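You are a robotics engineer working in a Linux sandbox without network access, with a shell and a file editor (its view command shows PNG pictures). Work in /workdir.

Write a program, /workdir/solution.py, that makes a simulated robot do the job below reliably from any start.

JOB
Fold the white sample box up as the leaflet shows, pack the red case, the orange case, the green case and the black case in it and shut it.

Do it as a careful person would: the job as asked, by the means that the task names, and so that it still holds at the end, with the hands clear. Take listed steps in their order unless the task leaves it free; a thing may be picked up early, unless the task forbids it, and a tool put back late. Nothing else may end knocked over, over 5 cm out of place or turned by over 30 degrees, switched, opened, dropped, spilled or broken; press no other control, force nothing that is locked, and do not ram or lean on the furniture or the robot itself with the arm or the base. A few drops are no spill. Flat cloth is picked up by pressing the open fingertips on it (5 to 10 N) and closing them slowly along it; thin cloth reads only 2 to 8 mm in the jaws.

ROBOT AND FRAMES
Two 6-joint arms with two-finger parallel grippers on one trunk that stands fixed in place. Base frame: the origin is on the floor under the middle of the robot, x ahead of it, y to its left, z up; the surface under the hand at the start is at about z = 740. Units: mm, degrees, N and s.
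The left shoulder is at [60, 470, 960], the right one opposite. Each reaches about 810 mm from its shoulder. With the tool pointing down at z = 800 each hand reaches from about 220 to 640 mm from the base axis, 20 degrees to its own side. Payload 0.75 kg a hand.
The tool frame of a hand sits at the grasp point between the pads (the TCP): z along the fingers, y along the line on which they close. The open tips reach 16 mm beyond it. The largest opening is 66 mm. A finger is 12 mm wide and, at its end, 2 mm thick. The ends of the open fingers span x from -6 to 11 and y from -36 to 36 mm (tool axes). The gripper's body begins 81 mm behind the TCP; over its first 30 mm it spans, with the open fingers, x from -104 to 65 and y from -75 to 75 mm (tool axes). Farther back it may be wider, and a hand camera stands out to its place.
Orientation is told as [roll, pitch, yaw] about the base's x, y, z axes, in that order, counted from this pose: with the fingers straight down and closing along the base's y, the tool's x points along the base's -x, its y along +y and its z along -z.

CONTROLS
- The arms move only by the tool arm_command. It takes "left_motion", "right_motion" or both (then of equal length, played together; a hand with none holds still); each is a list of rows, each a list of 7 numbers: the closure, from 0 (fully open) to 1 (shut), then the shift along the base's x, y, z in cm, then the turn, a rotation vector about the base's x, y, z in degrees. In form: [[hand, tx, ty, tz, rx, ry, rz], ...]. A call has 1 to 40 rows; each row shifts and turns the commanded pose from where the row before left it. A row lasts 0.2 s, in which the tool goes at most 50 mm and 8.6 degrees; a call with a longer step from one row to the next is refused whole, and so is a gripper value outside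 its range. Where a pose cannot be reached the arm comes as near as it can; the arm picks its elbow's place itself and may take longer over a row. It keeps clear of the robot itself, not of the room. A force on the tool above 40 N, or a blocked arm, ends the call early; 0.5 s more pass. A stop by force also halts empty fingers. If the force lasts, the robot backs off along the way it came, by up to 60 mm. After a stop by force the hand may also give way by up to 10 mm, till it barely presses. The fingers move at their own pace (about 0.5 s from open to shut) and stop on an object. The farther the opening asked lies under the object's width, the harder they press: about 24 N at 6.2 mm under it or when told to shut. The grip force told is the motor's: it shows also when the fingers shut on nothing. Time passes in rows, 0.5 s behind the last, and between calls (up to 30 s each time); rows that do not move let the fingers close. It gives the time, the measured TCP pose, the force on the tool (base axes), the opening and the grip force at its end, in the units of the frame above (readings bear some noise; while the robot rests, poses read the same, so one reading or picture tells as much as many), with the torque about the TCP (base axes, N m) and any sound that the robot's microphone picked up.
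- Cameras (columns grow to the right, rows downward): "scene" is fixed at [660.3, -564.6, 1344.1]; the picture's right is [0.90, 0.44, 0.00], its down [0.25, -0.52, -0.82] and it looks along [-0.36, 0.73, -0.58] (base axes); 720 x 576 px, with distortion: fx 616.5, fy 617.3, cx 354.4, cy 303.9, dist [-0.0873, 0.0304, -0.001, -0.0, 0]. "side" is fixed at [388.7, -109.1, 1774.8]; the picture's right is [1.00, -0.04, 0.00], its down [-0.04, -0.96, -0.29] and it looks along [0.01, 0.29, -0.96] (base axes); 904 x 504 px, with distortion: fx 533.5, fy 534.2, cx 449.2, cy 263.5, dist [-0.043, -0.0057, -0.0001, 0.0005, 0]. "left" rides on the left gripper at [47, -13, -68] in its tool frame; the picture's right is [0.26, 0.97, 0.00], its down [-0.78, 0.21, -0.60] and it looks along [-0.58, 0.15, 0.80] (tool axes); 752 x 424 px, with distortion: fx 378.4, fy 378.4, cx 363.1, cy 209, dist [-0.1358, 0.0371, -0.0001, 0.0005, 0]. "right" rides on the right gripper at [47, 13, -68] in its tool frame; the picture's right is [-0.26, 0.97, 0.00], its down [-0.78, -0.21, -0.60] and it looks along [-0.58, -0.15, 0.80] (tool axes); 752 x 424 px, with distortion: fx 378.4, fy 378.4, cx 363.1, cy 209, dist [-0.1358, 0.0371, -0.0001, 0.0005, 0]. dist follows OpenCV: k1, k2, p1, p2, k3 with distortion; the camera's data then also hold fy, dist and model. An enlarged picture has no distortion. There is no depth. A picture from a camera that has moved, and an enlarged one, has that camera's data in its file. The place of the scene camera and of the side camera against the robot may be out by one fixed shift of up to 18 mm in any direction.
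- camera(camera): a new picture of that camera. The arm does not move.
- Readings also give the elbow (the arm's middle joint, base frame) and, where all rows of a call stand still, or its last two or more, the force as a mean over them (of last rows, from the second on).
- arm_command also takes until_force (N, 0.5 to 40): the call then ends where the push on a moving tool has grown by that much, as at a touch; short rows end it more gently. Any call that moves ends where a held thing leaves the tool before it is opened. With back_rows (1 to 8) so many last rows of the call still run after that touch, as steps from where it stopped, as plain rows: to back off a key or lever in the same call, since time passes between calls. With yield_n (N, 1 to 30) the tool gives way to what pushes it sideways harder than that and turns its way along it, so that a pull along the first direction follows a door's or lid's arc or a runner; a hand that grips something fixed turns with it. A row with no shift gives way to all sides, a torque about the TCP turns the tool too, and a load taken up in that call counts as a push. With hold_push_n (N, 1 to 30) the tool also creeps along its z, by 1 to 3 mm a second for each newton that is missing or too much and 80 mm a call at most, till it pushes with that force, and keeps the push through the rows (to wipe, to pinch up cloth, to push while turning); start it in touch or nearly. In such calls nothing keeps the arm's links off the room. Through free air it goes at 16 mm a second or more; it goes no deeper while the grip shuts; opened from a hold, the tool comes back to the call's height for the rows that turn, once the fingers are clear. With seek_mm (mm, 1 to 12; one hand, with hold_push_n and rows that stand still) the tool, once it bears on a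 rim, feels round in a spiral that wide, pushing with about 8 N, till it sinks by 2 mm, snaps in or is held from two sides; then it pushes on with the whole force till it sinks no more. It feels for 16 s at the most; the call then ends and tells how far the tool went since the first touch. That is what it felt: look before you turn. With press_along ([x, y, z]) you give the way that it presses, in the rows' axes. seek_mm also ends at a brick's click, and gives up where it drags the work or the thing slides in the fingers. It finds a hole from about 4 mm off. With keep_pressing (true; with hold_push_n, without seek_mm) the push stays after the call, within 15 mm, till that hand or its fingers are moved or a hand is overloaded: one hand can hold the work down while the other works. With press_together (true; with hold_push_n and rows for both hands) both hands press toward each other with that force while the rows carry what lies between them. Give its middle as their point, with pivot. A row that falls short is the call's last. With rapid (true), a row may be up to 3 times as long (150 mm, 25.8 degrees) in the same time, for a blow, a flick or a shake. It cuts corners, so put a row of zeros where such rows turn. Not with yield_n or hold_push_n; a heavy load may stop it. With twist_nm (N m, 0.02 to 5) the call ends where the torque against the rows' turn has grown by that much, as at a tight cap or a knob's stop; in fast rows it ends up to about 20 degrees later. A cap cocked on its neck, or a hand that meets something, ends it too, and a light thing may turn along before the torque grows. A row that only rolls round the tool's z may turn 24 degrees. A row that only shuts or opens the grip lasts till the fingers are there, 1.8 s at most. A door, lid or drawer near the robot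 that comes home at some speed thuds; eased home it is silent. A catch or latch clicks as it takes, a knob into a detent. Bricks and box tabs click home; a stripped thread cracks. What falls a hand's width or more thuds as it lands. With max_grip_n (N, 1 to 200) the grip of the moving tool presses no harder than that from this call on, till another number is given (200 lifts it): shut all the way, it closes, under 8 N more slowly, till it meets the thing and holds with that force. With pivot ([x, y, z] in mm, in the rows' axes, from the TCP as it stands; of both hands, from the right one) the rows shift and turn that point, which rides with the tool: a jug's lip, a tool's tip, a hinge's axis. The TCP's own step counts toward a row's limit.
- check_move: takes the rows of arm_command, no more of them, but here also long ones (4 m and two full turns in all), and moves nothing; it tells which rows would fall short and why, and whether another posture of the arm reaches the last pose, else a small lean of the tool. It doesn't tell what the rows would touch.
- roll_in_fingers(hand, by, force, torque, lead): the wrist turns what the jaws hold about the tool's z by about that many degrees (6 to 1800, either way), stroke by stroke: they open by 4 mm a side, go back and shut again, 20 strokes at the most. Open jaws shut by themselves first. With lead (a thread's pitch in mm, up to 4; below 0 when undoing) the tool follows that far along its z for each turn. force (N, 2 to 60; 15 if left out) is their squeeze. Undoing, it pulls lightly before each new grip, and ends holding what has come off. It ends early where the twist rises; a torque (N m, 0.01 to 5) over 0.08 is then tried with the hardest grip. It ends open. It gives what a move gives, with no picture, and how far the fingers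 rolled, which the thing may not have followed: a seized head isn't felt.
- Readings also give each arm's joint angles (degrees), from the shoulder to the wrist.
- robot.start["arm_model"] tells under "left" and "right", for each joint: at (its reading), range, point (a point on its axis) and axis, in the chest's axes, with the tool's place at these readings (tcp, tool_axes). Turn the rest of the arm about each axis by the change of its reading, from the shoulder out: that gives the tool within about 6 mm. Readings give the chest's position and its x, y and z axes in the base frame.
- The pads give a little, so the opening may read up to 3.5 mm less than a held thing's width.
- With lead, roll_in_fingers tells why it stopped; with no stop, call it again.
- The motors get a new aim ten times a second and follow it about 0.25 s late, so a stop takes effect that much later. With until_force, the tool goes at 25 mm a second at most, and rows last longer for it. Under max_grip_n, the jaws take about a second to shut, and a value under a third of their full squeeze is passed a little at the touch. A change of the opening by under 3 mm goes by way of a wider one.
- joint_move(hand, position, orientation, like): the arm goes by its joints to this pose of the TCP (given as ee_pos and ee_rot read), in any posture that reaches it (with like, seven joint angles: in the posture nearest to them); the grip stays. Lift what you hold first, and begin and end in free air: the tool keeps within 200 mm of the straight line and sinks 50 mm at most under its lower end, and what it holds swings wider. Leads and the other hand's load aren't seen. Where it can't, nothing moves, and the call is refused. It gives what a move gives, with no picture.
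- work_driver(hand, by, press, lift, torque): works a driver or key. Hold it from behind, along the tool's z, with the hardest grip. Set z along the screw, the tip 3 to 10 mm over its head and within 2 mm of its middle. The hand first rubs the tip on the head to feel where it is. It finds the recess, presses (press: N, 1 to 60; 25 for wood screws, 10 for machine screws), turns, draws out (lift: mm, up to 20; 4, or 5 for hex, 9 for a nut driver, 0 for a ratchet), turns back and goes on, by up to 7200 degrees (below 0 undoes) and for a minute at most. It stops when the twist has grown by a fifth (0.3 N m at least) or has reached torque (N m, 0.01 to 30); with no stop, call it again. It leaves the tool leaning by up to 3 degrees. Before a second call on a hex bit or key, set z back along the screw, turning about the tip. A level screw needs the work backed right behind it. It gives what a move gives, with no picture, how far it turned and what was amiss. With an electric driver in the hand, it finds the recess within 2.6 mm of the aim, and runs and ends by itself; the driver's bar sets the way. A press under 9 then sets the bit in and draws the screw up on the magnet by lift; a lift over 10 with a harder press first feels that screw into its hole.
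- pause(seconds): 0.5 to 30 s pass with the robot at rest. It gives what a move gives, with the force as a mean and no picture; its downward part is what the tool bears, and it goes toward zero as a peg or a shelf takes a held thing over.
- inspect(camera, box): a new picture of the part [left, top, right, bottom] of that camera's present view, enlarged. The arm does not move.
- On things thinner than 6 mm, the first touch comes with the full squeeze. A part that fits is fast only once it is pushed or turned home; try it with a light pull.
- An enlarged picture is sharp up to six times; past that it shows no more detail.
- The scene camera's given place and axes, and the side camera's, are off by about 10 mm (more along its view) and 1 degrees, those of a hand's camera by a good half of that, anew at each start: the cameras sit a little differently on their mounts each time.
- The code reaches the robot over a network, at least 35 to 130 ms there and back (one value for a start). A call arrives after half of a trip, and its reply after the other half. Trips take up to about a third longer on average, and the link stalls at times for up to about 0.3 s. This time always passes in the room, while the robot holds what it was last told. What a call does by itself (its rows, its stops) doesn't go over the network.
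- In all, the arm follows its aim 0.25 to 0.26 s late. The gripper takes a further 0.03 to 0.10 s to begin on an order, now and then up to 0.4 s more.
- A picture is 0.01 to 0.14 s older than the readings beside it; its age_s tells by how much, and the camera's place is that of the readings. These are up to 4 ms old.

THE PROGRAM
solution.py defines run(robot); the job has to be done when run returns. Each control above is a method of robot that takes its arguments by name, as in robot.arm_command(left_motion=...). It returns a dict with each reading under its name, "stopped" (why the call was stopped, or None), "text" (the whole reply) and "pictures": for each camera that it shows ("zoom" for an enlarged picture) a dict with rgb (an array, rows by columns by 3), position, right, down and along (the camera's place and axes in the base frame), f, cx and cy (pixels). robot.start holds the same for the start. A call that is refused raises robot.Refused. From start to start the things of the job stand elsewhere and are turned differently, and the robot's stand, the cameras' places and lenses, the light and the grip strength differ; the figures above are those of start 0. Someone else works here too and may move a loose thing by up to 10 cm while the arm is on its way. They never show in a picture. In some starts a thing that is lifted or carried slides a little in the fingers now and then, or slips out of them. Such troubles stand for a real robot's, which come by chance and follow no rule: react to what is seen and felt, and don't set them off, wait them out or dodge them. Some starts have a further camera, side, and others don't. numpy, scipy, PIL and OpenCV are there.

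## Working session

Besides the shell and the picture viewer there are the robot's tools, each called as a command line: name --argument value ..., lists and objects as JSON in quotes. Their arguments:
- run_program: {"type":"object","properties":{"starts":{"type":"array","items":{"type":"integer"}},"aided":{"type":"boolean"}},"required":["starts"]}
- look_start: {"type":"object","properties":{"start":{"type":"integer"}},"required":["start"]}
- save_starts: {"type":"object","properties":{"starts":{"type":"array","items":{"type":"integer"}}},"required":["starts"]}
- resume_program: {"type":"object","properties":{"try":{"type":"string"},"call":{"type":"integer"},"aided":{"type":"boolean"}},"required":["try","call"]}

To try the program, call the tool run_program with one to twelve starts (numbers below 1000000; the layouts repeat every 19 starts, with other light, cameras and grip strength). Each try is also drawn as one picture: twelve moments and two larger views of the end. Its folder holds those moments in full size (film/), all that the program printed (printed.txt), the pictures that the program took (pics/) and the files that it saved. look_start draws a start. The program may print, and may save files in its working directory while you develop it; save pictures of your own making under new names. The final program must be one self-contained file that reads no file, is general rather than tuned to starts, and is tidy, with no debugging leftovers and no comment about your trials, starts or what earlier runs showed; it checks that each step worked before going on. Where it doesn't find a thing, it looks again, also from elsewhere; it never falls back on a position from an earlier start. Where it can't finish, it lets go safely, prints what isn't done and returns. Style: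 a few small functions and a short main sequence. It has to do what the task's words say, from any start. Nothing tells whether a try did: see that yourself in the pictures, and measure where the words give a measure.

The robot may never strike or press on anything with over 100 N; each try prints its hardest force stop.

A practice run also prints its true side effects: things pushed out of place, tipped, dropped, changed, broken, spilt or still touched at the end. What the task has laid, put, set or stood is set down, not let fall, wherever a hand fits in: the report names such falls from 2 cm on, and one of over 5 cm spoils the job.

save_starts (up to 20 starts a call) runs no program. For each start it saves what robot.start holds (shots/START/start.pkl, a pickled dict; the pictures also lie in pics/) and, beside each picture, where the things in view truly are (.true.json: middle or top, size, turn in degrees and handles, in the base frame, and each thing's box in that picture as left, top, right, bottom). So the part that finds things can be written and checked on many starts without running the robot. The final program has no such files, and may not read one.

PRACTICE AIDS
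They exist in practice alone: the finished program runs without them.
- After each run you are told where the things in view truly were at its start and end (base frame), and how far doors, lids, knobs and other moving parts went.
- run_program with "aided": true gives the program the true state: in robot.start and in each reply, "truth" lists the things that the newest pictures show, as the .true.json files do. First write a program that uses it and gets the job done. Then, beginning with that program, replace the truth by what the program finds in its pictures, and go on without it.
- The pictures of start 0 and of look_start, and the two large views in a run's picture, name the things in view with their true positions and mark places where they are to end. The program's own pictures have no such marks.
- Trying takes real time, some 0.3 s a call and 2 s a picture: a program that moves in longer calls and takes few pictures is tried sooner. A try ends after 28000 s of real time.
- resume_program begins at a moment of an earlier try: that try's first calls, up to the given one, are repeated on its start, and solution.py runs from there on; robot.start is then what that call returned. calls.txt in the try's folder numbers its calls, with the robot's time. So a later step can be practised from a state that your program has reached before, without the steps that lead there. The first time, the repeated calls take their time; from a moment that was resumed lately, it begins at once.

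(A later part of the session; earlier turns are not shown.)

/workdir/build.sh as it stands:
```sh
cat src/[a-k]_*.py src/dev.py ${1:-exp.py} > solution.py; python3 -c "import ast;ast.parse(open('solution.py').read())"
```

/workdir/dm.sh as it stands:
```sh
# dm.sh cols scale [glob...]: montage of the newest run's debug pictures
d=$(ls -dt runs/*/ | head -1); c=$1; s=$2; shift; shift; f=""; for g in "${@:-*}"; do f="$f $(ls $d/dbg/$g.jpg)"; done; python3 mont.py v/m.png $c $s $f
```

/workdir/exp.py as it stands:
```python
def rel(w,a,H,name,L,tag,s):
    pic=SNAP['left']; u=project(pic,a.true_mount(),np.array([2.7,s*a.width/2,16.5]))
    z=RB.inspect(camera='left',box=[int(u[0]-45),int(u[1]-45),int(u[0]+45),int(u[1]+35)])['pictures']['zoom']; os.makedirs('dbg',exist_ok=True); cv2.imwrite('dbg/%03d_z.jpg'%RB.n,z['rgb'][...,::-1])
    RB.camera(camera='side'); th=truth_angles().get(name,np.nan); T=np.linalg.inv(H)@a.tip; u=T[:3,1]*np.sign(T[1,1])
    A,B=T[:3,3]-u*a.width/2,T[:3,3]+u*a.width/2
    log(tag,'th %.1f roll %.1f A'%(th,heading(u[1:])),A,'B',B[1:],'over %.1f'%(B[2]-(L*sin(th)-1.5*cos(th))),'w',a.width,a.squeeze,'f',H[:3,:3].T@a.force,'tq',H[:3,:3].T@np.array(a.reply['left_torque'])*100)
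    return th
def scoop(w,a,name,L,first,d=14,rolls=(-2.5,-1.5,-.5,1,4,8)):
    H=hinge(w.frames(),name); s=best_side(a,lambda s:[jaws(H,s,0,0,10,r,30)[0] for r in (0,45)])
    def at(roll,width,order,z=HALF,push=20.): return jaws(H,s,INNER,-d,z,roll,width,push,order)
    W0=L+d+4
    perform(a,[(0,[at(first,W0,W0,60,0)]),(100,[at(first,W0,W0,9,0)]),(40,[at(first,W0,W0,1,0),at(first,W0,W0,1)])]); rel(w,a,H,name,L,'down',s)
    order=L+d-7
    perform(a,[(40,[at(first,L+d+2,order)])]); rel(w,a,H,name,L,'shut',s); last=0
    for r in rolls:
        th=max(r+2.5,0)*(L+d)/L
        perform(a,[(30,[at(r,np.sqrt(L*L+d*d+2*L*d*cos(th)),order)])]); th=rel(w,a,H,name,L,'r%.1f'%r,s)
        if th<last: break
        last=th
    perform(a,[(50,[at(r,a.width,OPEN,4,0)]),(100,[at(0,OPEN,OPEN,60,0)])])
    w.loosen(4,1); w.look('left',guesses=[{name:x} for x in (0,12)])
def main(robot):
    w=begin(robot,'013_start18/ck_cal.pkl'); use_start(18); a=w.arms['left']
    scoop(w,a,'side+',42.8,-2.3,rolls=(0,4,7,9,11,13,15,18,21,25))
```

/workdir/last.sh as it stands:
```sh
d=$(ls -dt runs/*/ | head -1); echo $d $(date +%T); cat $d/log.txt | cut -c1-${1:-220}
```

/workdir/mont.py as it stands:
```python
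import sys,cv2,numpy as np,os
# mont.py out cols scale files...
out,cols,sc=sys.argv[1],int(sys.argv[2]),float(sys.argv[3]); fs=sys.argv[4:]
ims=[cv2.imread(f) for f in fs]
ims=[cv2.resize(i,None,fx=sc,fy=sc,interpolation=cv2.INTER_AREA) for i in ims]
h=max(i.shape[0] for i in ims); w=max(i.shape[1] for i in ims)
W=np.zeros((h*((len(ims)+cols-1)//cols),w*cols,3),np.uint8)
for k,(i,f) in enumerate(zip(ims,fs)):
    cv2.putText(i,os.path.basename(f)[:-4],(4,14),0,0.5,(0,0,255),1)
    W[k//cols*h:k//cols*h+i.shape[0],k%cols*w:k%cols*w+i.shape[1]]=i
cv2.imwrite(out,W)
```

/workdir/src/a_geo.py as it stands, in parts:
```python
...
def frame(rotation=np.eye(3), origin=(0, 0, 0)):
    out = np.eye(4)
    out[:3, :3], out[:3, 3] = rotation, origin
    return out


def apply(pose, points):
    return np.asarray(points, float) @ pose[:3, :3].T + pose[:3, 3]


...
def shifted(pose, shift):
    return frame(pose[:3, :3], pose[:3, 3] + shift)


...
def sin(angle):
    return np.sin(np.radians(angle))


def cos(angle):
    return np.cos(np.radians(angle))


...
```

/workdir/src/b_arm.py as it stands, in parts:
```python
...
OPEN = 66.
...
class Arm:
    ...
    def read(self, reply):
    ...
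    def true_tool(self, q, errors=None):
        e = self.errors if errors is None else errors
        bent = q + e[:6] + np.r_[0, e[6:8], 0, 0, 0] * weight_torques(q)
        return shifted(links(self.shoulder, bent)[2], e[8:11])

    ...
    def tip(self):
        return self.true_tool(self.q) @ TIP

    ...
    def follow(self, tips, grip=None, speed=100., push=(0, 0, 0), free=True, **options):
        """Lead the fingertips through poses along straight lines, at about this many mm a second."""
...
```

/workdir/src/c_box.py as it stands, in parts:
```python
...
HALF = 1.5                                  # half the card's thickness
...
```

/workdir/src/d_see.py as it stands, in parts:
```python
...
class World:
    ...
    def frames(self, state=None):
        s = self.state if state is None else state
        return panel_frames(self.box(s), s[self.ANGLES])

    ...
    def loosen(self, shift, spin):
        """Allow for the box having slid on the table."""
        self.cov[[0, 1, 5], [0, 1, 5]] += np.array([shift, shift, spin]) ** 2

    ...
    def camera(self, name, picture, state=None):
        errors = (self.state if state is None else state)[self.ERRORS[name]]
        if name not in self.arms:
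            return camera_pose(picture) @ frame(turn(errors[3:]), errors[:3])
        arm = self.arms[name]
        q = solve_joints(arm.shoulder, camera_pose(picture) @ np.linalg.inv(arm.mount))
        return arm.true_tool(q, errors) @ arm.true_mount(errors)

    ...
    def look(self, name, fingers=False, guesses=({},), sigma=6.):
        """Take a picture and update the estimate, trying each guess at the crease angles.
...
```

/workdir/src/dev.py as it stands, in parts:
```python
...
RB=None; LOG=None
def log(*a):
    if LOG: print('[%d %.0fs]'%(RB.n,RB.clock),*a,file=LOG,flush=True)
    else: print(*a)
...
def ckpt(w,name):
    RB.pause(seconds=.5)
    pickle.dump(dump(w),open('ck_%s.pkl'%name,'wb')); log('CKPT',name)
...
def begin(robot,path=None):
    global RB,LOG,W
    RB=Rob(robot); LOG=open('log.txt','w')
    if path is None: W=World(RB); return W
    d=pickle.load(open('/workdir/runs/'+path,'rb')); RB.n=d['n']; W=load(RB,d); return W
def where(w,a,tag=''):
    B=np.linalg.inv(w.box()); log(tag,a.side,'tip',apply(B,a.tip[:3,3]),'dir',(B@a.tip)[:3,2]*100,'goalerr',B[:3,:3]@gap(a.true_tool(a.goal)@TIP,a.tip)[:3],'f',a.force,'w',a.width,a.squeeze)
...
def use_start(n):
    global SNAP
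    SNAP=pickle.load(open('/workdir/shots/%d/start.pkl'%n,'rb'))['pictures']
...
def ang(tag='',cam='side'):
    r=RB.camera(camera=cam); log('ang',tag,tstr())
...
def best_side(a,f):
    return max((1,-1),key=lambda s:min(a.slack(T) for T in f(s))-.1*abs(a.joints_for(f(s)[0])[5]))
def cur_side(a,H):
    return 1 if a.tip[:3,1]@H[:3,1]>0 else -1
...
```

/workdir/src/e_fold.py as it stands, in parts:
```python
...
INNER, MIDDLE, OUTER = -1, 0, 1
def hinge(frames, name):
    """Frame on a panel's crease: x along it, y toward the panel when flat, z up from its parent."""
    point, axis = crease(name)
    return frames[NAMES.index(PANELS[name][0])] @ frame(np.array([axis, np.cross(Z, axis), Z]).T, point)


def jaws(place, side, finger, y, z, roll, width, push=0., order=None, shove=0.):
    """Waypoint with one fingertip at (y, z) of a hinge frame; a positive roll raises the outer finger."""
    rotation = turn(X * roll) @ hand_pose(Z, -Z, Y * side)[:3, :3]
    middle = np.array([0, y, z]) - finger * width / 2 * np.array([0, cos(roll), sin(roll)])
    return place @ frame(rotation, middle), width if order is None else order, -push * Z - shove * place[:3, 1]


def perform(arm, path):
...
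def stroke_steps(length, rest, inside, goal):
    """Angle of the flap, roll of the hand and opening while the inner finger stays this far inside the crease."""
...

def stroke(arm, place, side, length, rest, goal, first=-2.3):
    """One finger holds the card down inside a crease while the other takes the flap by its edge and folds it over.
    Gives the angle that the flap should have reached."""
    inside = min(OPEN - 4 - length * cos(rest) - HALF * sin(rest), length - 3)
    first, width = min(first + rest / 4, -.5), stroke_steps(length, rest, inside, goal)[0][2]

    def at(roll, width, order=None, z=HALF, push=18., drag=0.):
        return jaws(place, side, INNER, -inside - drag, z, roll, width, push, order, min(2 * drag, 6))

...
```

resume_program --try "013_start18" --call 8 --aided true

```text
start 18: the program ran to its end; ended at 25 s after 17 calls; force stops 0; side effects: none; picture: runs/043_start18/film.png
truly, at the start (base frame, mm): white sample box middle [404.0, 214.0, 741.0], turned 31.0 degrees; case middle [617.0, 96.0, 748.0], turned -80.0 degrees; white sample box inside top [403.0, 216.0, 743.0], turned 31.0 degrees; case middle [542.0, -77.0, 748.0], turned 33.0 degrees; case middle [657.0, -128.0, 748.0], turned 2.0 degrees; case middle [413.0, -58.0, 748.0], turned -4.0 degrees; white sample box left side middle [311.0, 158.0, 741.0], turned to 0.0 degrees (shut 90.0, open 0.0); white sample box front wall middle [451.0, 137.0, 741.0], turned to -0.0 degrees (shut 90.0, open 0.0); white sample box left front ear middle [360.0, 79.0, 741.0], turned to -0.0 degrees (shut 90.0, open 0.0); white sample box wall top middle [464.0, 116.0, 741.0], turned to -0.0 degrees (shut 90.0, open 0.0); white sample box back wall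 middle [356.0, 292.0, 741.0], turned to -0.0 degrees (shut 90.0, open 0.0); white sample box left back ear middle [265.0, 235.0, 741.0], turned to 0.0 degrees (shut 90.0, open 0.0); white sample box inner wall middle [477.0, 95.0, 741.0], turned to 0.0 degrees (shut 90.0, open 0.0); white sample box right side middle [496.0, 271.0, 741.0], turned to 0.0 degrees (shut 90.0, open 0.0); white sample box right front ear middle [544.0, 191.0, 741.0], turned to -0.0 degrees (shut 90.0, open 0.0); white sample box right back ear middle [449.0, 347.0, 741.0], turned to 0.0 degrees (shut 90.0, open 0.0)
truly, at the end (base frame, mm): white sample box middle [400.0, 210.0, 741.0], turned 31.0 degrees; case middle [617.0, 96.0, 748.0], turned -80.0 degrees; white sample box inside top [399.0, 212.0, 743.0], turned 31.0 degrees; case middle [542.0, -77.0, 748.0], turned 33.0 degrees; case middle [657.0, -128.0, 748.0], turned 2.0 degrees; case middle [413.0, -58.0, 748.0], turned -4.0 degrees; white sample box right side middle [492.0, 266.0, 742.0], turned to 0.7 degrees (shut 90.0, open 0.0); white sample box right front ear middle [540.0, 187.0, 742.0], turned to 0.0 degrees (shut 90.0, open 0.0); white sample box right back ear middle [445.0, 343.0, 742.0], turned to 0.4 degrees (shut 90.0, open 0.0); white sample box front wall middle [447.0, 133.0, 742.0], turned to 0.1 degrees (shut 90.0, open 0.0); white sample box back wall middle [353.0, 288.0, 742.0], turned to 0.0 degrees (shut 90.0, open 0.0); white sample box wall top middle [459.0, 111.0, 742.0], turned to -0.0 degrees (shut 90.0, open 0.0); white sample box inner wall middle [472.0, 90.0, 742.0], turned to -0.0 degrees (shut 90.0, open 0.0); box leaflet middle [628.0, 419.0, 873.0], turned -51.0 degrees; white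 sample box right lid wing middle [391.0, 414.0, 742.0], turned to 0.0 degrees (shut 90.0, open 0.0); white sample box lid middle [308.0, 361.0, 742.0], turned to -0.0 degrees (shut 90.0, open 0.0)
truly, parts that move: white sample box left side turns from 90 (shut) to 0 (open) degrees: 0 at the start, 0 to 0 on the way, 0 at the end; white sample box front wall turns from 90 (shut) to 0 (open) degrees: -0 at the start, -0 to 0.1 on the way, 0.1 at the end; white sample box left front ear turns from 90 (shut) to 0 (open) degrees: -0 at the start, -0 to -0 on the way, -0 at the end; white sample box wall top turns from 90 (shut) to 0 (open) degrees: -0 at the start, -0 to -0 on the way, -0 at the end; white sample box back wall turns from 90 (shut) to 0 (open) degrees: -0 at the start, -0 to 0.1 on the way, 0 at the end; white sample box left back ear turns from 90 (shut) to 0 (open) degrees: 0 at the start, 0 to 0 on the way, 0 at the end; white sample box inner wall turns from 90 (shut) to 0 (open) degrees: 0 at the start, 0 to 0 on the way, -0 at the end; white sample box right side turns from 90 (shut) to 0 (open) degrees: 0 at the start, 0 to 3.5 on the way, 0.7 at the end
```

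```bash
cd /workdir && sh last.sh; bash dm.sh 4 0.6 '*_z'; python3 -c "
from PIL import Image; print(Image.open('/workdir/v/m.png').size)"
```

```text
runs/043_start18/ 19:28:05
[13 19s] down th 0.1 roll -1.7 A [ 1.3 -9.3  1.1] B [51.5 -0.7] over 0.8 w 60.8 0.0 f [-1.4  1.5 19.4] tq [-54.6  -3.   -5. ]
[16 20s] shut th 0.1 roll -2.0 A [ 1.5 -7.3  1.2] B [44.2 -0.6] over 0.8 w 51.5 4.9 f [ 7.8  6.8 19.6] tq [-69.   38.7 -15. ]
[19 21s] r0.0 th 3.5 roll 0.8 A [ 1.9 -7.4  1.1] B [44.   1.8] over 0.7 w 51.4 4.7 f [10.2 10.7 17.8] tq [-78.4  32.7 -14. ]
[22 22s] r4.0 th 0.7 roll 4.8 A [ 1.8 -7.3  1.4] B [41.7  5.5] over 6.5 w 49.1 0.0 f [ 8.3  9.1 19.1] tq [-65.2  35.2  -8. ]
[25 24s] look left 0.89/149 [400.2 211.3  31.2] s+=1 | T(400 210 741 y31 t0) 
(1804, 253)
```

View /workdir/v/m.png

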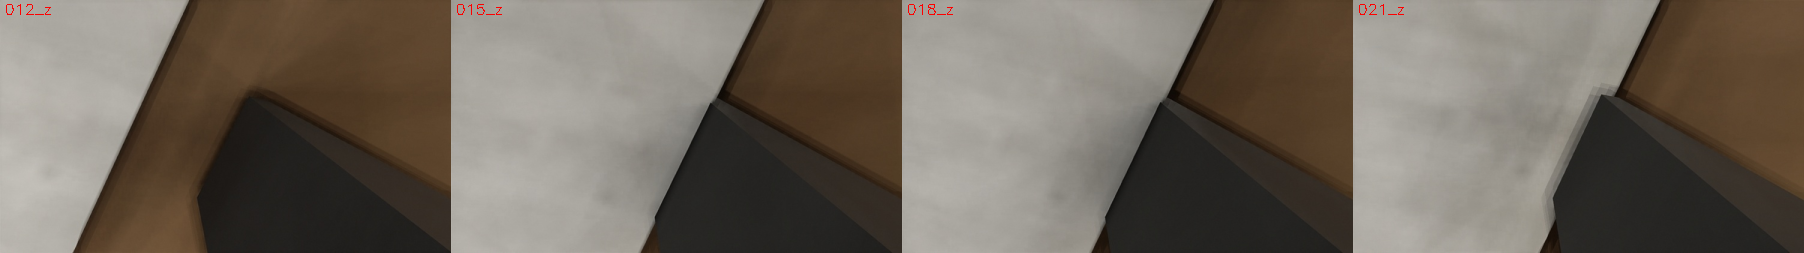

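```bash
cd /workdir && python3 - <<'E'
s=open('exp.py').read()
i=s.index("    pic=SNAP"); j=s.index("    RB.camera(camera='side')")
s=s[:i]+s[j:]
s=s.replace("order=L+d-7","order=L+d-9.5").replace("scoop(w,a,'side+',42.8,-2.3,rolls=(0,4,7,9,11,13,15,18,21,25))","scoop(w,a,'side+',42.8,-3.2,rolls=(-2,0,2,4,7,9,11,13,15,18,21,25,30))\n    scoop(w,a,'side-',42.8,-2.5,rolls=(-2,0,2,4,7,9,11,13,15,18,21,25,30))")
s=s.replace("'f',H[:3,:3].T@a.force,'tq',H[:3,:3].T@np.array(a.reply['left_torque'])*100)","'f',F,'M',H[:3,:3].T@np.array(a.reply['left_torque'])*1000+np.cross(apply(np.linalg.inv(H),a.true_tool(a.q)[:3,3])-A,F))").replace("    log(tag,'th","    F=H[:3,:3].T@a.force\n    log(tag,'th")
open('exp.py','w').write(s)
E
sh build.sh
```

```text
(no output)
```

resume_program --try "013_start18" --call 8 --aided true

```text
start 18: the program ran to its end; ended at 50 s after 54 calls; force stops 0; side effects: none; picture: runs/044_start18/film.png
truly, at the start (base frame, mm): white sample box middle [404.0, 214.0, 741.0], turned 31.0 degrees; case middle [617.0, 96.0, 748.0], turned -80.0 degrees; white sample box inside top [403.0, 216.0, 743.0], turned 31.0 degrees; case middle [542.0, -77.0, 748.0], turned 33.0 degrees; case middle [657.0, -128.0, 748.0], turned 2.0 degrees; case middle [413.0, -58.0, 748.0], turned -4.0 degrees; white sample box left side middle [311.0, 158.0, 741.0], turned to 0.0 degrees (shut 90.0, open 0.0); white sample box front wall middle [451.0, 137.0, 741.0], turned to -0.0 degrees (shut 90.0, open 0.0); white sample box left front ear middle [360.0, 79.0, 741.0], turned to -0.0 degrees (shut 90.0, open 0.0); white sample box wall top middle [464.0, 116.0, 741.0], turned to -0.0 degrees (shut 90.0, open 0.0); white sample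 box back wall middle [356.0, 292.0, 741.0], turned to -0.0 degrees (shut 90.0, open 0.0); white sample box left back ear middle [265.0, 235.0, 741.0], turned to 0.0 degrees (shut 90.0, open 0.0); white sample box inner wall middle [477.0, 95.0, 741.0], turned to 0.0 degrees (shut 90.0, open 0.0); white sample box right side middle [496.0, 271.0, 741.0], turned to 0.0 degrees (shut 90.0, open 0.0); white sample box right front ear middle [544.0, 191.0, 741.0], turned to -0.0 degrees (shut 90.0, open 0.0); white sample box right back ear middle [449.0, 347.0, 741.0], turned to 0.0 degrees (shut 90.0, open 0.0)
truly, at the end (base frame, mm): white sample box middle [403.0, 214.0, 742.0], turned 31.0 degrees; case middle [617.0, 96.0, 748.0], turned -80.0 degrees; white sample box inside top [402.0, 216.0, 743.0], turned 31.0 degrees; case middle [542.0, -77.0, 748.0], turned 33.0 degrees; case middle [657.0, -128.0, 748.0], turned 2.0 degrees; case middle [413.0, -58.0, 748.0], turned -4.0 degrees; white sample box left side middle [310.0, 158.0, 743.0], turned to 3.2 degrees (shut 90.0, open 0.0); white sample box left front ear middle [359.0, 79.0, 743.0], turned to 0.4 degrees (shut 90.0, open 0.0); white sample box left back ear middle [264.0, 236.0, 743.0], turned to 0.4 degrees (shut 90.0, open 0.0); white sample box front wall middle [450.0, 137.0, 742.0], turned to 0.4 degrees (shut 90.0, open 0.0); white sample box back wall middle [356.0, 292.0, 742.0], turned to 0.0 degrees (shut 90.0, open 0.0); white sample box wall top middle [463.0, 115.0, 742.0], turned to -0.0 degrees (shut 90.0, open 0.0); white sample box inner wall middle [475.0, 94.0, 742.0], turned to -0.0 degrees (shut 90.0, open 0.0); white sample box left lid wing middle [227.0, 317.0, 742.0],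 turned to 0.0 degrees (shut 90.0, open 0.0); white sample box lid middle [312.0, 365.0, 742.0], turned to -0.0 degrees (shut 90.0, open 0.0); white sample box right side middle [496.0, 270.0, 743.0], turned to 4.0 degrees (shut 90.0, open 0.0)
truly, parts that move: white sample box left side turns from 90 (shut) to 0 (open) degrees: 0 at the start, 0 to 18.7 on the way, 3.2 at the end; white sample box front wall turns from 90 (shut) to 0 (open) degrees: -0 at the start, -0 to 0.4 on the way, 0.4 at the end; white sample box left front ear turns from 90 (shut) to 0 (open) degrees: -0 at the start, -0 to 0.4 on the way, 0.4 at the end; white sample box wall top turns from 90 (shut) to 0 (open) degrees: -0 at the start, -0 to -0 on the way, -0 at the end; white sample box back wall turns from 90 (shut) to 0 (open) degrees: -0 at the start, -0 to 0.2 on the way, 0 at the end; white sample box left back ear turns from 90 (shut) to 0 (open) degrees: 0 at the start, 0 to 0.5 on the way, 0.4 at the end; white sample box inner wall turns from 90 (shut) to 0 (open) degrees: 0 at the start, 0 to 0 on the way, -0 at the end; white sample box right side turns from 90 (shut) to 0 (open) degrees: 0 at the start, 0 to 19.9 on the way, 4 at the end
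```

```bash
cd /workdir && sh last.sh
```

```text
runs/044_start18/ 19:30:55
[12 19s] down th 0.0 roll -2.7 A [  0.1 -10.5   1.3] B [50.1 -1.5] over -0.0 w 60.7 0.0 f [-8.2 -4.7 19.3] M [1253.5 -294.8  351.7]
[14 20s] shut th 0.2 roll -2.8 A [ 0.3 -6.3  1.2] B [44.6 -1.3] over 0.1 w 51.0 12.0 f [-2.5 -0.5 20.1] M [122.1 -38.5 -55.3]
[16 21s] r-2.0 th 2.0 roll -1.4 A [ 0.4 -6.4  1.2] B [44.6 -0.1] over -0.1 w 51.0 11.4 f [ 6.5  7.6 21.3] M [-396.8  493.1 -258.4]
[18 22s] r0.0 th 4.5 roll 0.6 A [ 0.2 -6.3  1. ] B [44.4  1.6] over -0.3 w 50.8 11.6 f [ 7.4 10.1 20.9] M [-460.6  473.2 -348.4]
[20 23s] r2.0 th 6.9 roll 2.7 A [ 0.2 -6.3  1.1] B [44.3  3.5] over -0.2 w 50.7 10.8 f [ 7.8  8.6 21.7] M [-462.7  501.  -308.5]
[22 24s] r4.0 th 9.2 roll 4.7 A [ 0.2 -6.   1. ] B [44.4  5.1] over -0.2 w 50.6 11.4 f [ 7.7  9.5 21.3] M [-471.   492.9 -297.1]
[24 25s] r7.0 th 12.7 roll 7.6 A [ 0.4 -6.1  1.5] B [43.7  8.1] over 0.2 w 50.3 10.2 f [ 8.  10.2 19.4] M [-529.8  493.5 -254.3]
[26 26s] r9.0 th 14.9 roll 9.5 A [ 0.2 -6.4  1.3] B [43.2  9.6] over 0.0 w 50.3 10.2 f [11.  11.2 18.4] M [-559.   542.7 -422.1]
[28 27s] r11.0 th 17.3 roll 11.5 A [ 0.3 -6.4  1.5] B [42.7 11.4] over 0.1 w 50.1 9.1 f [ 8.4  9.2 18.7] M [-598.5  499.7 -303.6]
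[30 28s] r13.0 th 19.9 roll 13.5 A [ 0.3 -6.3  1.4] B [42.2 13.1] over -0.1 w 49.9 8.1 f [ 7.9  8.9 19.2] M [-509.8  399.  -266.2]
[32 29s] r15.0 th 3.9 roll 15.3 A [ 0.5 -6.4  1.6] B [37.8 13.7] over 12.3 w 45.8 0.1 f [ 8.5  7.1 19.8] M [-329.8  560.1 -171.4]
[35 32s] look left 0.89/144 [397.9 208.7  30.8] s+=4 | T(398 208 741 y31 t0) s+=4
[39 38s] down th 0.1 roll -2.7 A [ -0.  -11.5   0.7] B [48.9 -2.2] over -0.7 w 60.4 0.0 f [-10.2   0.3  23.2] M [ 334.8 -671.2  235.3]
[41 38s] shut th 0.2 roll -2.8 A [ 0.1 -8.7  0.9] B [43.4 -1.7] over -0.3 w 52.1 14.9 f [-2.5  3.4 21.6] M [-283.   141.1   79.1]
[43 39s] r-2.0 th 1.1 roll -2.1 A [ 0.1 -8.6  0.8] B [43.3 -1.1] over -0.4 w 52.0 15.2 f [-9.1  2.7 21.5] M [-229.7 -459.3  134.4]
[45 40s] r0.0 th 3.4 roll -0.2 A [ 1.8 -9.   0.9] B [42.9  0.8] over -0.3 w 51.9 14.8 f [ 0.1  3.4 17.9] M [-356.4  422.1 -130.7]
[47 42s] r2.0 th 5.7 roll 1.6 A [ 2.8 -9.   0.9] B [42.9  2.4] over -0.4 w 51.9 14.0 f [ 2.8  2.7 17. ] M [-339.9  454.1 -268.4]
[49 42s] r4.0 th 8.2 roll 3.7 A [ 3.1 -8.8  0.7] B [42.7  4. ] over -0.6 w 51.6 14.6 f [ 4.5  3.7 19. ] M [-369.3  357.3 -221.3]
[51 44s] r7.0 th 11.9 roll 6.8 A [ 3.1 -8.5  1.1] B [42.1  7.2] over -0.2 w 51.0 11.7 f [ 4.9  5.  17.4] M [-443.9  436.5 -176.3]
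[53 45s] r9.0 th 14.1 roll 8.7 A [ 3.6 -8.3  1.2] B [41.5  8.8] over -0.2 w 50.4 11.2 f [ 4.1  4.7 16.3] M [-488.3  507.4 -223.3]
[55 46s] r11.0 th 16.5 roll 10.6 A [ 4.  -8.3  1.1] B [41.1 10.4] over -0.3 w 50.3 10.5 f [ 4.5  6.6 17.2] M [-540.2  436.7  -84.5]
[57 47s] r13.0 th 18.7 roll 12.4 A [ 4.1 -8.3  1.1] B [40.6 11.9] over -0.4 w 50.1 9.4 f [ 5.6  5.9 18.7] M [-513.5  446.7 -163.4]
[59 48s] r15.0 th 3.2 roll 14.6 A [ 4.2 -8.   1. ] B [36.5 12.6] over 11.7 w 46.0 0.2 f [ 5.4  5.  16.3] M [-416.   436.6 -161.1]
[62 50s] look left 0.93/176 [403.  215.7  30.8] s+=4 s-=3 | T(403 214 742 y31 t0) s+=4 s-=3
```

```bash
cd /workdir && python3 - <<'E'
s=open('src/e_fold.py').read()
i=s.index("def stroke(arm")
s=s[:i]+'''def stroke(arm, place, side, length, rest, goal):
    """One finger holds the card down inside a crease while the other takes the flap by its edge and folds it over.
    Gives the angle that the flap should have reached."""
    inside = min(OPEN - 5 - length * cos(rest) - HALF * sin(rest), length - 3)
    first, width = np.interp(rest, [2, 6, 15], [-3, -2.3, -.5]), stroke_steps(length, rest, inside, goal)[0][2]

    def at(roll, width, order=None, z=HALF, push=20., shove=0.):
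        return jaws(place, side, INNER, -inside, z, roll, width, push, order, shove)

    perform(arm, [(0, [at(first, OPEN, z=60, push=0)]), (100, [at(first, OPEN, z=9, push=0)]),
                  (40, [at(first, OPEN, z=1, push=0), at(first, OPEN, z=1)])])
    if rest < 35:
        for extra in (5, 8.5, 12):
            perform(arm, [(40, [at(first, width + 4 - extra / 2, width - extra)])])
            if arm.squeeze > (9 if rest < 12 else 4):
                break
        where(W,arm,'closed')
        held = apply(np.linalg.inv(place), arm.tip[:3, 3])[1] - arm.width / 2
        inside -= width - arm.width + .5
        place = place @ frame(origin=Y * (held + inside))
    steps = stroke_steps(length, rest, inside, goal)
    if rest < 12:
        for k in range(4):
            order = arm.grip - 3.3 * (arm.squeeze < 9.5)
            perform(arm, [(20, [at(steps[k][1], steps[k][2], order, shove=3)])])
            log('  step',k,arm.width,arm.squeeze)
            if arm.squeeze < 2:
                steps = steps[:k + 1]
                break
        steps = steps[k:]
    preload = np.interp([angle - roll for angle, roll, _ in steps], [20, 30, 60], [5.5, 4, 2])
    points = [at(roll, width, min(width - load, arm.grip)) for (_, roll, width), load in zip(steps, preload)]
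    perform(arm, [(50, points)])
    where(W,arm,'peak'); ang('planned %.0f d=%.0f'%(steps[-1][0],inside))
    angle, roll, width = steps[-1]
    perform(arm, [(50, [at(roll, width, width + 4, z=3, push=0)] + [at(roll, w, z=3, push=0) for w in np.arange(OPEN, width + 8, -8)[::-1]]),
                  (100, [at(min(roll, 25), OPEN, z=60, push=0)])])
    return angle
'''
open('src/e_fold.py','w').write(s)
E
cat > exp.py <<'E'
def fold(w,a,name,L,want,goal=150,n=7,x=0):
    for k in range(n):
        rest=w.angle(name)
        if rest>want: break
        H=hinge(w.frames(),name)@frame(origin=X*x); s=best_side(a,lambda s:[jaws(H,s,0,0,10,r,30)[0] for r in (0,45)]) if k==0 else cur_side(a,H)
        try: reach=stroke(a,H,s,L,rest,goal)
        except Failed as e: log(e); reach=goal; a.follow([shifted(a.tip,Z*50)],OPEN,free=False)
        w.loosen(4,1); g=max(.56*(reach-10),reach-65,rest); w.look('left',guesses=[{name:x} for x in np.linspace(rest,g+5,int((g+5-rest)/12)+2)])
def main(robot):
    w=begin(robot,'013_start18/ck_cal.pkl'); use_start(18); a=w.arms['left']
    fold(w,a,'side+',42.8,15,n=3); fold(w,a,'side-',42.8,15,n=3)
    fold(w,a,'rim',47.1,15,n=3); fold(w,a,'wing+',34.6,15,n=3,x=-10)
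    ckpt(w,'a')
E
sh build.sh
```

```text
(no output)
```

resume_program --try "013_start18" --call 8 --aided true

```text
start 18: the program ran to its end; ended at 165 s after 93 calls; force stops 2, the hardest at 42 N; side effects: none; picture: runs/045_start18/film.png
truly, at the start (base frame, mm): white sample box middle [404.0, 214.0, 741.0], turned 31.0 degrees; case middle [617.0, 96.0, 748.0], turned -80.0 degrees; white sample box inside top [403.0, 216.0, 743.0], turned 31.0 degrees; case middle [542.0, -77.0, 748.0], turned 33.0 degrees; case middle [657.0, -128.0, 748.0], turned 2.0 degrees; case middle [413.0, -58.0, 748.0], turned -4.0 degrees; white sample box left side middle [311.0, 158.0, 741.0], turned to 0.0 degrees (shut 90.0, open 0.0); white sample box front wall middle [451.0, 137.0, 741.0], turned to -0.0 degrees (shut 90.0, open 0.0); white sample box left front ear middle [360.0, 79.0, 741.0], turned to -0.0 degrees (shut 90.0, open 0.0); white sample box wall top middle [464.0, 116.0, 741.0], turned to -0.0 degrees (shut 90.0, open 0.0); white sample box back wall middle [356.0, 292.0, 741.0], turned to -0.0 degrees (shut 90.0, open 0.0); white sample box left back ear middle [265.0, 235.0, 741.0], turned to 0.0 degrees (shut 90.0, open 0.0); white sample box inner wall middle [477.0, 95.0, 741.0], turned to 0.0 degrees (shut 90.0, open 0.0); white sample box right side middle [496.0, 271.0, 741.0], turned to 0.0 degrees (shut 90.0, open 0.0); white sample box right front ear middle [544.0, 191.0, 741.0], turned to -0.0 degrees (shut 90.0, open 0.0); white sample box right back ear middle [449.0, 347.0, 741.0], turned to 0.0 degrees (shut 90.0, open 0.0)
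truly, at the end (base frame, mm): white sample box middle [396.0, 236.0, 742.0], turned 32.0 degrees; case middle [617.0, 96.0, 748.0], turned -80.0 degrees; white sample box inside top [395.0, 238.0, 743.0], turned 32.0 degrees; case middle [542.0, -77.0, 748.0], turned 33.0 degrees; case middle [657.0, -128.0, 748.0], turned 2.0 degrees; case middle [413.0, -58.0, 748.0], turned -4.0 degrees; white sample box right lid wing middle [384.0, 440.0, 743.0], turned to 4.9 degrees (shut 90.0, open 0.0); white sample box right back ear middle [436.0, 368.0, 754.0], turned to 0.1 degrees (shut 90.0, open 0.0); white sample box lid middle [302.0, 386.0, 741.0], turned to 0.3 degrees (shut 90.0, open 0.0); white sample box lid flap middle [259.0, 454.0, 742.0], turned to 0.3 degrees (shut 90.0, open 0.0); white sample box back wall middle [348.0, 313.0, 742.0], turned to -0.4 degrees (shut 90.0, open 0.0); white sample box right side middle [484.0, 292.0, 754.0], turned to 34.2 degrees (shut 90.0, open 0.0); white sample box left lid wing middle [218.0, 336.0, 742.0], turned to 0.5 degrees (shut 90.0, open 0.0); white sample box left back ear middle [257.0, 256.0, 748.0], turned to 0.1 degrees (shut 90.0, open 0.0); box leaflet middle [628.0, 419.0, 873.0], turned -51.0 degrees; white sample box left side middle [305.0, 179.0, 748.0], turned to 16.9 degrees (shut 90.0, open 0.0)
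truly, parts that move: white sample box left side turns from 90 (shut) to 0 (open) degrees: 0 at the start, 0 to 21.1 on the way, 16.9 at the end; white sample box front wall turns from 90 (shut) to 0 (open) degrees: -0 at the start, -0.5 to 0.2 on the way, -0 at the end; white sample box left front ear turns from 90 (shut) to 0 (open) degrees: -0 at the start, -0 to 0.1 on the way, 0.1 at the end; white sample box wall top turns from 90 (shut) to 0 (open) degrees: -0 at the start, -0 to 25 on the way, 19.2 at the end; white sample box back wall turns from 90 (shut) to 0 (open) degrees: -0 at the start, -0.4 to 0.2 on the way, -0.4 at the end; white sample box left back ear turns from 90 (shut) to 0 (open) degrees: 0 at the start, 0 to 0.1 on the way, 0.1 at the end; white sample box inner wall turns from 90 (shut) to 0 (open) degrees: 0 at the start, -0.9 to 10.9 on the way, -0.4 at the end; white sample box right side turns from 90 (shut) to 0 (open) degrees: 0 at the start, 0 to 73.6 on the way, 34.2 at the end
```

```bash
cd /workdir && sh last.sh
```

```text
runs/045_start18/ 19:37:19
[13 21s] closed left tip [102.7  -1.3  -0.1] dir [ -4.1   0.  -99.9] goalerr [ 4.1 -1.3 -0. ] f [11.7 -1.2 20.4] w 56.5 12.0
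[14 22s]   step 0 56.0 11.4
[15 23s]   step 1 55.7 9.9
[16 25s]   step 2 55.6 9.1
[17 27s]   step 3 52.9 12.0
[18 30s] peak left tip [92.4 -0.8 17.6] dir [ 70.5   1.  -71. ] goalerr [-0.2 -0.8 -2.1] f [ 0.   1.1 18.8] w 44.3 0.0
[19 30s] ang planned 58 d=13 T(406 215 741 y32 t0) s+=14
[22 34s] look left 0.91/129 [405.6 216.7  31.8] s+=14 | T(406 215 741 y32 t0) s+=14
[26 41s] closed left tip [99.9 -0.2  0.6] dir [  -1.3   -0.4 -100. ] goalerr [ 1.3 -0.2 -0.5] f [ 9.5 -0.8 19.4] w 60.2 12.0
[27 46s] peak left tip [88.6  0.6 18.5] dir [ 70.1   1.2 -71.3] goalerr [ 1.   0.6 -0.9] f [ 7.7 -0.9 19.6] w 46.8 0.1
[28 46s] ang planned 73 d=18 T(406 215 741 y32 t0) s+=74
[31 48s] look left 0.91/134 [404.9 216.6  32. ] s+=35 | T(406 215 741 y32 t0) s+=35
[37 58s] closed left tip [-103.     0.9   -0.5] dir [  5.2   0.1 -99.9] goalerr [-5.2  0.9 -0.4] f [-3.9 -5.7 21.8] w 51.6 7.7
[38 60s]   step 0 51.3 17.3
[39 62s]   step 1 51.0 16.0
[40 64s]   step 2 50.7 16.1
[41 66s]   step 3 50.1 12.4
[42 69s] peak left tip [-94.3   2.4  16.6] dir [-68.7   0.  -72.6] goalerr [ 0.   2.4 -2.1] f [-12.6   2.6  23.6] w 42.9 0.0
[43 69s] ang planned 53 d=8 T(405 215 741 y31 t0) s+=35 s-=17
[46 72s] look left 0.91/150 [409.1 217.3  32. ] s+=35 s-=17 | T(409 216 742 y32 t0) s+=35 s-=17
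[52 88s] closed left tip [  -3.3 -131.    -0.5] dir [  0.3   4.8 -99.9] goalerr [-3.3 -3.4 -0.4] f [  9.6 -11.   17.3] w 54.7 16.8
[53 89s]   step 0 54.3 15.8
[54 91s]   step 1 54.4 15.8
[55 92s]   step 2 54.1 13.9
[56 94s]   step 3 53.5 13.1
[57 98s] peak left tip [  -1.4 -120.2   17.1] dir [ -0.2 -69.4 -72. ] goalerr [-1.4  1.8 -2.8] f [ 3.4 -8.8 14.6] w 46.2 0.0
[58 98s] ang planned 51 d=7 T(405 225 742 y32 t0) s+=34 s-=17 rim=9
[61 101s] look left 0.95/134 [403.8 232.1  32.3] s+=36 s-=17 rim=9 | T(402 229 742 y32 t0) s+=34 s-=17 rim=10
[65 108s] closed left tip [   1.9 -131.1   -0.6] dir [  1.    3.4 -99.9] goalerr [ 1.9 -2.1 -1.1] f [ 16.4 -13.5  17.2] w 59.0 9.2
[66 110s]   step 0 58.0 14.9
[67 112s]   step 1 57.5 14.0
[68 113s]   step 2 56.7 12.3
[69 115s]   step 3 56.4 10.1
[70 118s]    !! stopped in row 14 (left hand): the held thing left the tool; the commanded pose is now the measured one
[71 119s] peak left tip [   1.8 -117.9   16.8] dir [  0.8 -69.2 -72.2] goalerr [ 1.8  2.7 -3.7] f [ 3.8 -5.5 17.6] w 46.8 0.1
[72 119s] ang planned 61 d=12 T(399 235 742 y32 t0) s+=34 s-=17 rim=19
[75 122s] look left 0.87/143 [398.9 237.1  31.7] s+=36 s-=17 rim=19 | T(397 235 742 y32 t0) s+=34 s-=17 rim=19
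[79 131s]    !! stopped in row 1 (left hand): the force on the tool passed its limit at 42 N (the readings are from after the stop); the commanded pose is now the measured one
[79 131s] the left arm was stopped in row 1 (left hand): the force on the tool passed its limit at 42 N (the readings are from after the stop); the commanded pose is now the measured one
[81 132s] look left 0.87/164 [397.9 235.3  32.2] s+=35 s-=17 rim=19 | T(398 234 742 y32 t0) s+=34 s-=17
[85 141s] closed left tip [ 87.9 182.   -1.1] dir [ -4.5  -0.6 -99.9] goalerr [ 1.3 -4.  -1. ] f [ 6.5 -0.7 18.5] w 60.1 11.8
[86 142s]   step 0 60.0 12.0
[87 144s]   step 1 59.9 10.6
[88 146s]   step 2 58.9 9.0
[89 148s]   step 3 51.8 0.0
[90 149s] peak left tip [ 83.1 182.9   7.2] dir [ 25.4  -0.5 -96.7] goalerr [-3.  -3.1 -1.9] f [ 0.2 -4.8 20.3] w 52.6 0.1
[91 149s] ang planned 26 d=25 T(400 235 742 y32 t0) s+=34 s-=17 w+=4
[94 151s] look left 0.86/217 [395.1 237.   32.1] s+=35 s-=17 rim=19 w+=4 | T(395 236 742 y32 t0) s+=34 s-=17 w+=4
[98 158s]    !! stopped in row 1 (left hand): the force on the tool passed its limit at 40 N (the readings are from after the stop); the commanded pose is now the measured one
[98 158s] the left arm was stopped in row 1 (left hand): the force on the tool passed its limit at 40 N (the readings are from after the stop); the commanded pose is now the measured one
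[100 159s] look left 0.90/165 [396.  237.2  32.4] s+=35 s-=17 rim=19 w+=7 | T(396 236 742 y32 t0) s+=34 s-=17 w+=5
[101 165s] CKPT a
```

```bash
cd /workdir && python3 - <<'E'
s=open('src/e_fold.py').read()
i=s.index("def stroke(arm")
s=s[:i]+'''def stroke(arm, place, side, length, rest, goal):
    """One finger holds the card down inside a crease while the other takes the flap by its edge and folds it over.
    Gives the angle that the flap should have reached."""
    inside = min(OPEN - 5 - length * cos(rest) - HALF * sin(rest), length - 3)
    first, width = np.interp(rest, [2, 6, 15], [-2.8, -2, -.5]), stroke_steps(length, rest, inside, goal)[0][2]

    def at(roll, width, order=None, z=HALF, push=19., shove=0.):
        return jaws(place, side, INNER, -inside, z, roll, width, push, order, shove)

    perform(arm, [(0, [at(first, OPEN, z=60, push=0)]), (100, [at(first, OPEN, z=9, push=0)]),
                  (40, [at(first, OPEN, z=1, push=0), at(first, OPEN, z=1, push=16)])])
    if rest < 35:
        for extra in (5, 8.5, 12):
            perform(arm, [(40, [at(first, width + 4 - extra / 2, width - extra, push=16)])])
            if arm.squeeze > (7 if rest < 8 else 4):
                break
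        held = apply(np.linalg.inv(place), arm.tip[:3, 3])[1] - arm.width / 2
        inside -= width - arm.width + .5
        place = place @ frame(origin=Y * (held + inside))
    steps = stroke_steps(length, rest, inside, goal)
    if rest < 8:
        for k, (angle, roll, width) in enumerate(steps[:6]):
            perform(arm, [(20, [at(roll, width, arm.grip - 3.3 * (arm.squeeze < 10 - k / 2), shove=3)])])
            if arm.squeeze < 1:
                break
    else:
        angle, roll, width = steps[-1]
        preload = np.interp([angle - roll for angle, roll, _ in steps], [20, 30, 60], [5.5, 4, 2])
        perform(arm, [(50, [at(r, w, min(w - load, arm.grip)) for (_, r, w), load in zip(steps, preload)])])
    log('  peak',arm.width,arm.squeeze,'planned %.0f d=%.0f'%(angle,inside))
    perform(arm, [(50, [at(roll, width, width + 4, z=3, push=0)] + [at(roll, w, z=3, push=0) for w in np.arange(OPEN, width + 8, -8)[::-1]]),
                  (100, [at(min(roll, 25), OPEN, z=60, push=0)])])
    return angle
'''
open('src/e_fold.py','w').write(s)
E
cat >> src/dev.py <<'E'
def fold(w,a,name,L,want,goal=150,n=8,x=0):
    for k in range(n):
        rest=w.angle(name)
        if rest>want: break
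        H=hinge(w.frames(),name)@frame(origin=X*x); s=best_side(a,lambda s:[jaws(H,s,0,0,10,r,30)[0] for r in (0,45)]) if k==0 else cur_side(a,H)
        try: reach=stroke(a,H,s,L,rest,goal)
        except Failed as e: reach=goal; a.follow([shifted(a.tip,Z*50)],OPEN,free=False)
        w.loosen(4,1); g=max(.56*(reach-10),reach-65,rest); w.look('left',guesses=[{name:x} for x in np.linspace(rest,g+5,int((g+5-rest)/12)+2)])
E
cat > exp.py <<'E'
def main(robot):
    w=begin(robot,'013_start18/ck_cal.pkl'); use_start(18); a=w.arms['left']
    fold(w,a,'side+',42.8,79); fold(w,a,'side-',42.8,79)
    ckpt(w,'a')
E
sh build.sh
```

```text
(no output)
```

resume_program --try "013_start18" --call 8 --aided true

```text
start 18: the program ran to its end; ended at 249 s after 129 calls; force stops 1, the hardest at 40 N; side effects: none; picture: runs/046_start18/film.png
truly, at the start (base frame, mm): white sample box middle [404.0, 214.0, 741.0], turned 31.0 degrees; case middle [617.0, 96.0, 748.0], turned -80.0 degrees; white sample box inside top [403.0, 216.0, 743.0], turned 31.0 degrees; case middle [542.0, -77.0, 748.0], turned 33.0 degrees; case middle [657.0, -128.0, 748.0], turned 2.0 degrees; case middle [413.0, -58.0, 748.0], turned -4.0 degrees; white sample box left side middle [311.0, 158.0, 741.0], turned to 0.0 degrees (shut 90.0, open 0.0); white sample box front wall middle [451.0, 137.0, 741.0], turned to -0.0 degrees (shut 90.0, open 0.0); white sample box left front ear middle [360.0, 79.0, 741.0], turned to -0.0 degrees (shut 90.0, open 0.0); white sample box wall top middle [464.0, 116.0, 741.0], turned to -0.0 degrees (shut 90.0, open 0.0); white sample box back wall middle [356.0, 292.0, 741.0], turned to -0.0 degrees (shut 90.0, open 0.0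); white sample box left back ear middle [265.0, 235.0, 741.0], turned to 0.0 degrees (shut 90.0, open 0.0); white sample box inner wall middle [477.0, 95.0, 741.0], turned to 0.0 degrees (shut 90.0, open 0.0); white sample box right side middle [496.0, 271.0, 741.0], turned to 0.0 degrees (shut 90.0, open 0.0); white sample box right front ear middle [544.0, 191.0, 741.0], turned to -0.0 degrees (shut 90.0, open 0.0); white sample box right back ear middle [449.0, 347.0, 741.0], turned to 0.0 degrees (shut 90.0, open 0.0)
truly, at the end (base frame, mm): white sample box middle [431.0, 219.0, 741.0], turned 31.0 degrees; case middle [617.0, 96.0, 748.0], turned -80.0 degrees; white sample box inside top [430.0, 221.0, 743.0], turned 31.0 degrees; case middle [542.0, -77.0, 748.0], turned 33.0 degrees; case middle [657.0, -128.0, 748.0], turned 2.0 degrees; case middle [413.0, -58.0, 748.0], turned -4.0 degrees; white sample box left side middle [354.0, 173.0, 763.0], turned to 79.3 degrees (shut 90.0, open 0.0); white sample box left back ear middle [306.0, 249.0, 762.0], turned to -5.3 degrees (shut 90.0, open 0.0); white sample box left front ear middle [399.0, 92.0, 762.0], turned to -5.2 degrees (shut 90.0, open 0.0); white sample box back wall middle [385.0, 297.0, 742.0], turned to 0.0 degrees (shut 90.0, open 0.0); white sample box front wall middle [478.0, 141.0, 742.0], turned to 0.2 degrees (shut 90.0, open 0.0); white sample box wall top middle [490.0, 120.0, 742.0], turned to -0.1 degrees (shut 90.0, open 0.0); white sample box right side middle [509.0, 265.0, 763.0], turned to 80.4 degrees (shut 90.0, open 0.0); white sample box inner wall middle [503.0, 99.0, 742.0], turned to -0.0 degrees (shut 90.0, open 0.0); white sample box left lid wing middle [256.0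, 323.0, 742.0], turned to 0.1 degrees (shut 90.0, open 0.0); white sample box lid middle [341.0, 371.0, 742.0], turned to -0.1 degrees (shut 90.0, open 0.0)
truly, parts that move: white sample box left side turns from 90 (shut) to 0 (open) degrees: 0 at the start, 0 to 142.6 on the way, 79.3 at the end; white sample box front wall turns from 90 (shut) to 0 (open) degrees: -0 at the start, -0 to 0.5 on the way, 0.2 at the end; white sample box left front ear turns from 90 (shut) to 0 (open) degrees: -0 at the start, -19.5 to 1.1 on the way, -5.2 at the end; white sample box wall top turns from 90 (shut) to 0 (open) degrees: -0 at the start, -0.1 to -0 on the way, -0.1 at the end; white sample box back wall turns from 90 (shut) to 0 (open) degrees: -0 at the start, -0 to 0.2 on the way, 0 at the end; white sample box left back ear turns from 90 (shut) to 0 (open) degrees: 0 at the start, -19.5 to 0.4 on the way, -5.3 at the end; white sample box inner wall turns from 90 (shut) to 0 (open) degrees: 0 at the start, 0 to 0 on the way, -0 at the end; white sample box right side turns from 90 (shut) to 0 (open) degrees: 0 at the start, 0 to 143.5 on the way, 80.4 at the end
```

```bash
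cd /workdir && sh last.sh
```

```text
runs/046_start18/ 19:46:19
[18 32s]   peak 51.2 0.1 planned 26 d=13
[21 35s] look left 0.89/122 [404.4 215.3  31.6] s+=7 | T(405 214 741 y32 t0) s+=7
[32 52s]   peak 51.1 7.1 planned 35 d=13
[33 53s]    !! stopped in row 2 (left hand): the force on the tool passed its limit at 40 N (the readings are from after the stop); the commanded pose is now the measured one
[35 54s] look left 0.91/133 [402.1 214.5  31.7] s+=16 | T(403 212 742 y32 t0) s+=16
[40 68s]   peak 47.4 0.0 planned 74 d=17
[43 71s] look left 0.91/141 [405.  216.4  32.8] s+=27 | T(406 215 741 y33 t0) s+=27
[48 83s]   peak 39.5 0.2 planned 91 d=20
[51 86s] look left 0.89/125 [406.6 217.8  33.1] s+=47 | T(408 217 741 y33 t0) s+=48
[55 98s]   peak 14.8 1.2 planned 149 d=31
[58 102s] look left 0.77/113 [397.4 208.5  32. ] s+=73 | T(398 207 742 y32 t0) s+=73
[62 114s]    !! stopped in row 26 (left hand): the held thing left the tool; the commanded pose is now the measured one
[63 115s]   peak 22.2 3.2 planned 149 d=40
[66 118s] look left 0.81/139 [389.6 202.5  31.8] s+=78 | T(390 201 742 y31 t0) s+=78 fe+=-1 be+=-1
[70 130s]   peak 22.8 4.9 planned 149 d=40
[73 133s] look left 0.58/142 [387.7 195.8  30.6] s+=82 | T(389 193 742 y31 t0) s+=82 fe+=-10 be+=-10
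[84 151s]   peak 49.1 8.2 planned 32 d=12
[87 154s] look left 0.89/152 [393.3 195.5  30.4] s+=82 s-=12 | T(394 193 741 y30 t0) s+=81 s-=12 fe-=1
[92 165s]   peak 46.6 0.0 planned 69 d=17
[95 168s] look left 0.88/164 [389.5 198.1  28.5] s+=82 s-=18 | T(390 196 741 y28 t0) s+=81 s-=16 fe+=-10 fe-=1
[100 179s]   peak 42.4 0.0 planned 78 d=18
[103 182s] look left 0.91/151 [396.1 203.8  28.8] s+=82 s-=29 | T(397 202 741 y29 t0) s+=81 s-=28 fe-=1
[109 196s]   peak 42.8 8.0 planned 89 d=17
[112 199s] look left 0.91/152 [403.3 210.4  28.7] s+=82 s-=29 | T(405 208 741 y28 t0) s+=81 s-=28 fe-=1
[118 212s]   peak 36.9 0.0 planned 88 d=16
[121 215s] look left 0.88/152 [404.  210.6  28.4] s+=82 s-=44 | T(406 208 742 y28 t0) s+=81 s-=44 be+=-10
[125 226s]    !! stopped in row 26 (left hand): the held thing left the tool; the commanded pose is now the measured one
[126 227s]   peak 13.5 0.1 planned 149 d=29
[129 230s] look left 0.72/159 [413.4 214.   29.1] s+=82 s-=73 | T(415 211 741 y29 t0) s+=80 s-=73 fe-=-1 be-=-1
[133 243s]   peak 20.7 0.0 planned 149 d=40
[136 246s] look left 0.40/201 [417.2 213.8  30.1] s+=82 s-=100 | T(431 219 741 y31 t0) s+=80 s-=79 fe-=-5 be-=-5
[137 249s] CKPT a
```

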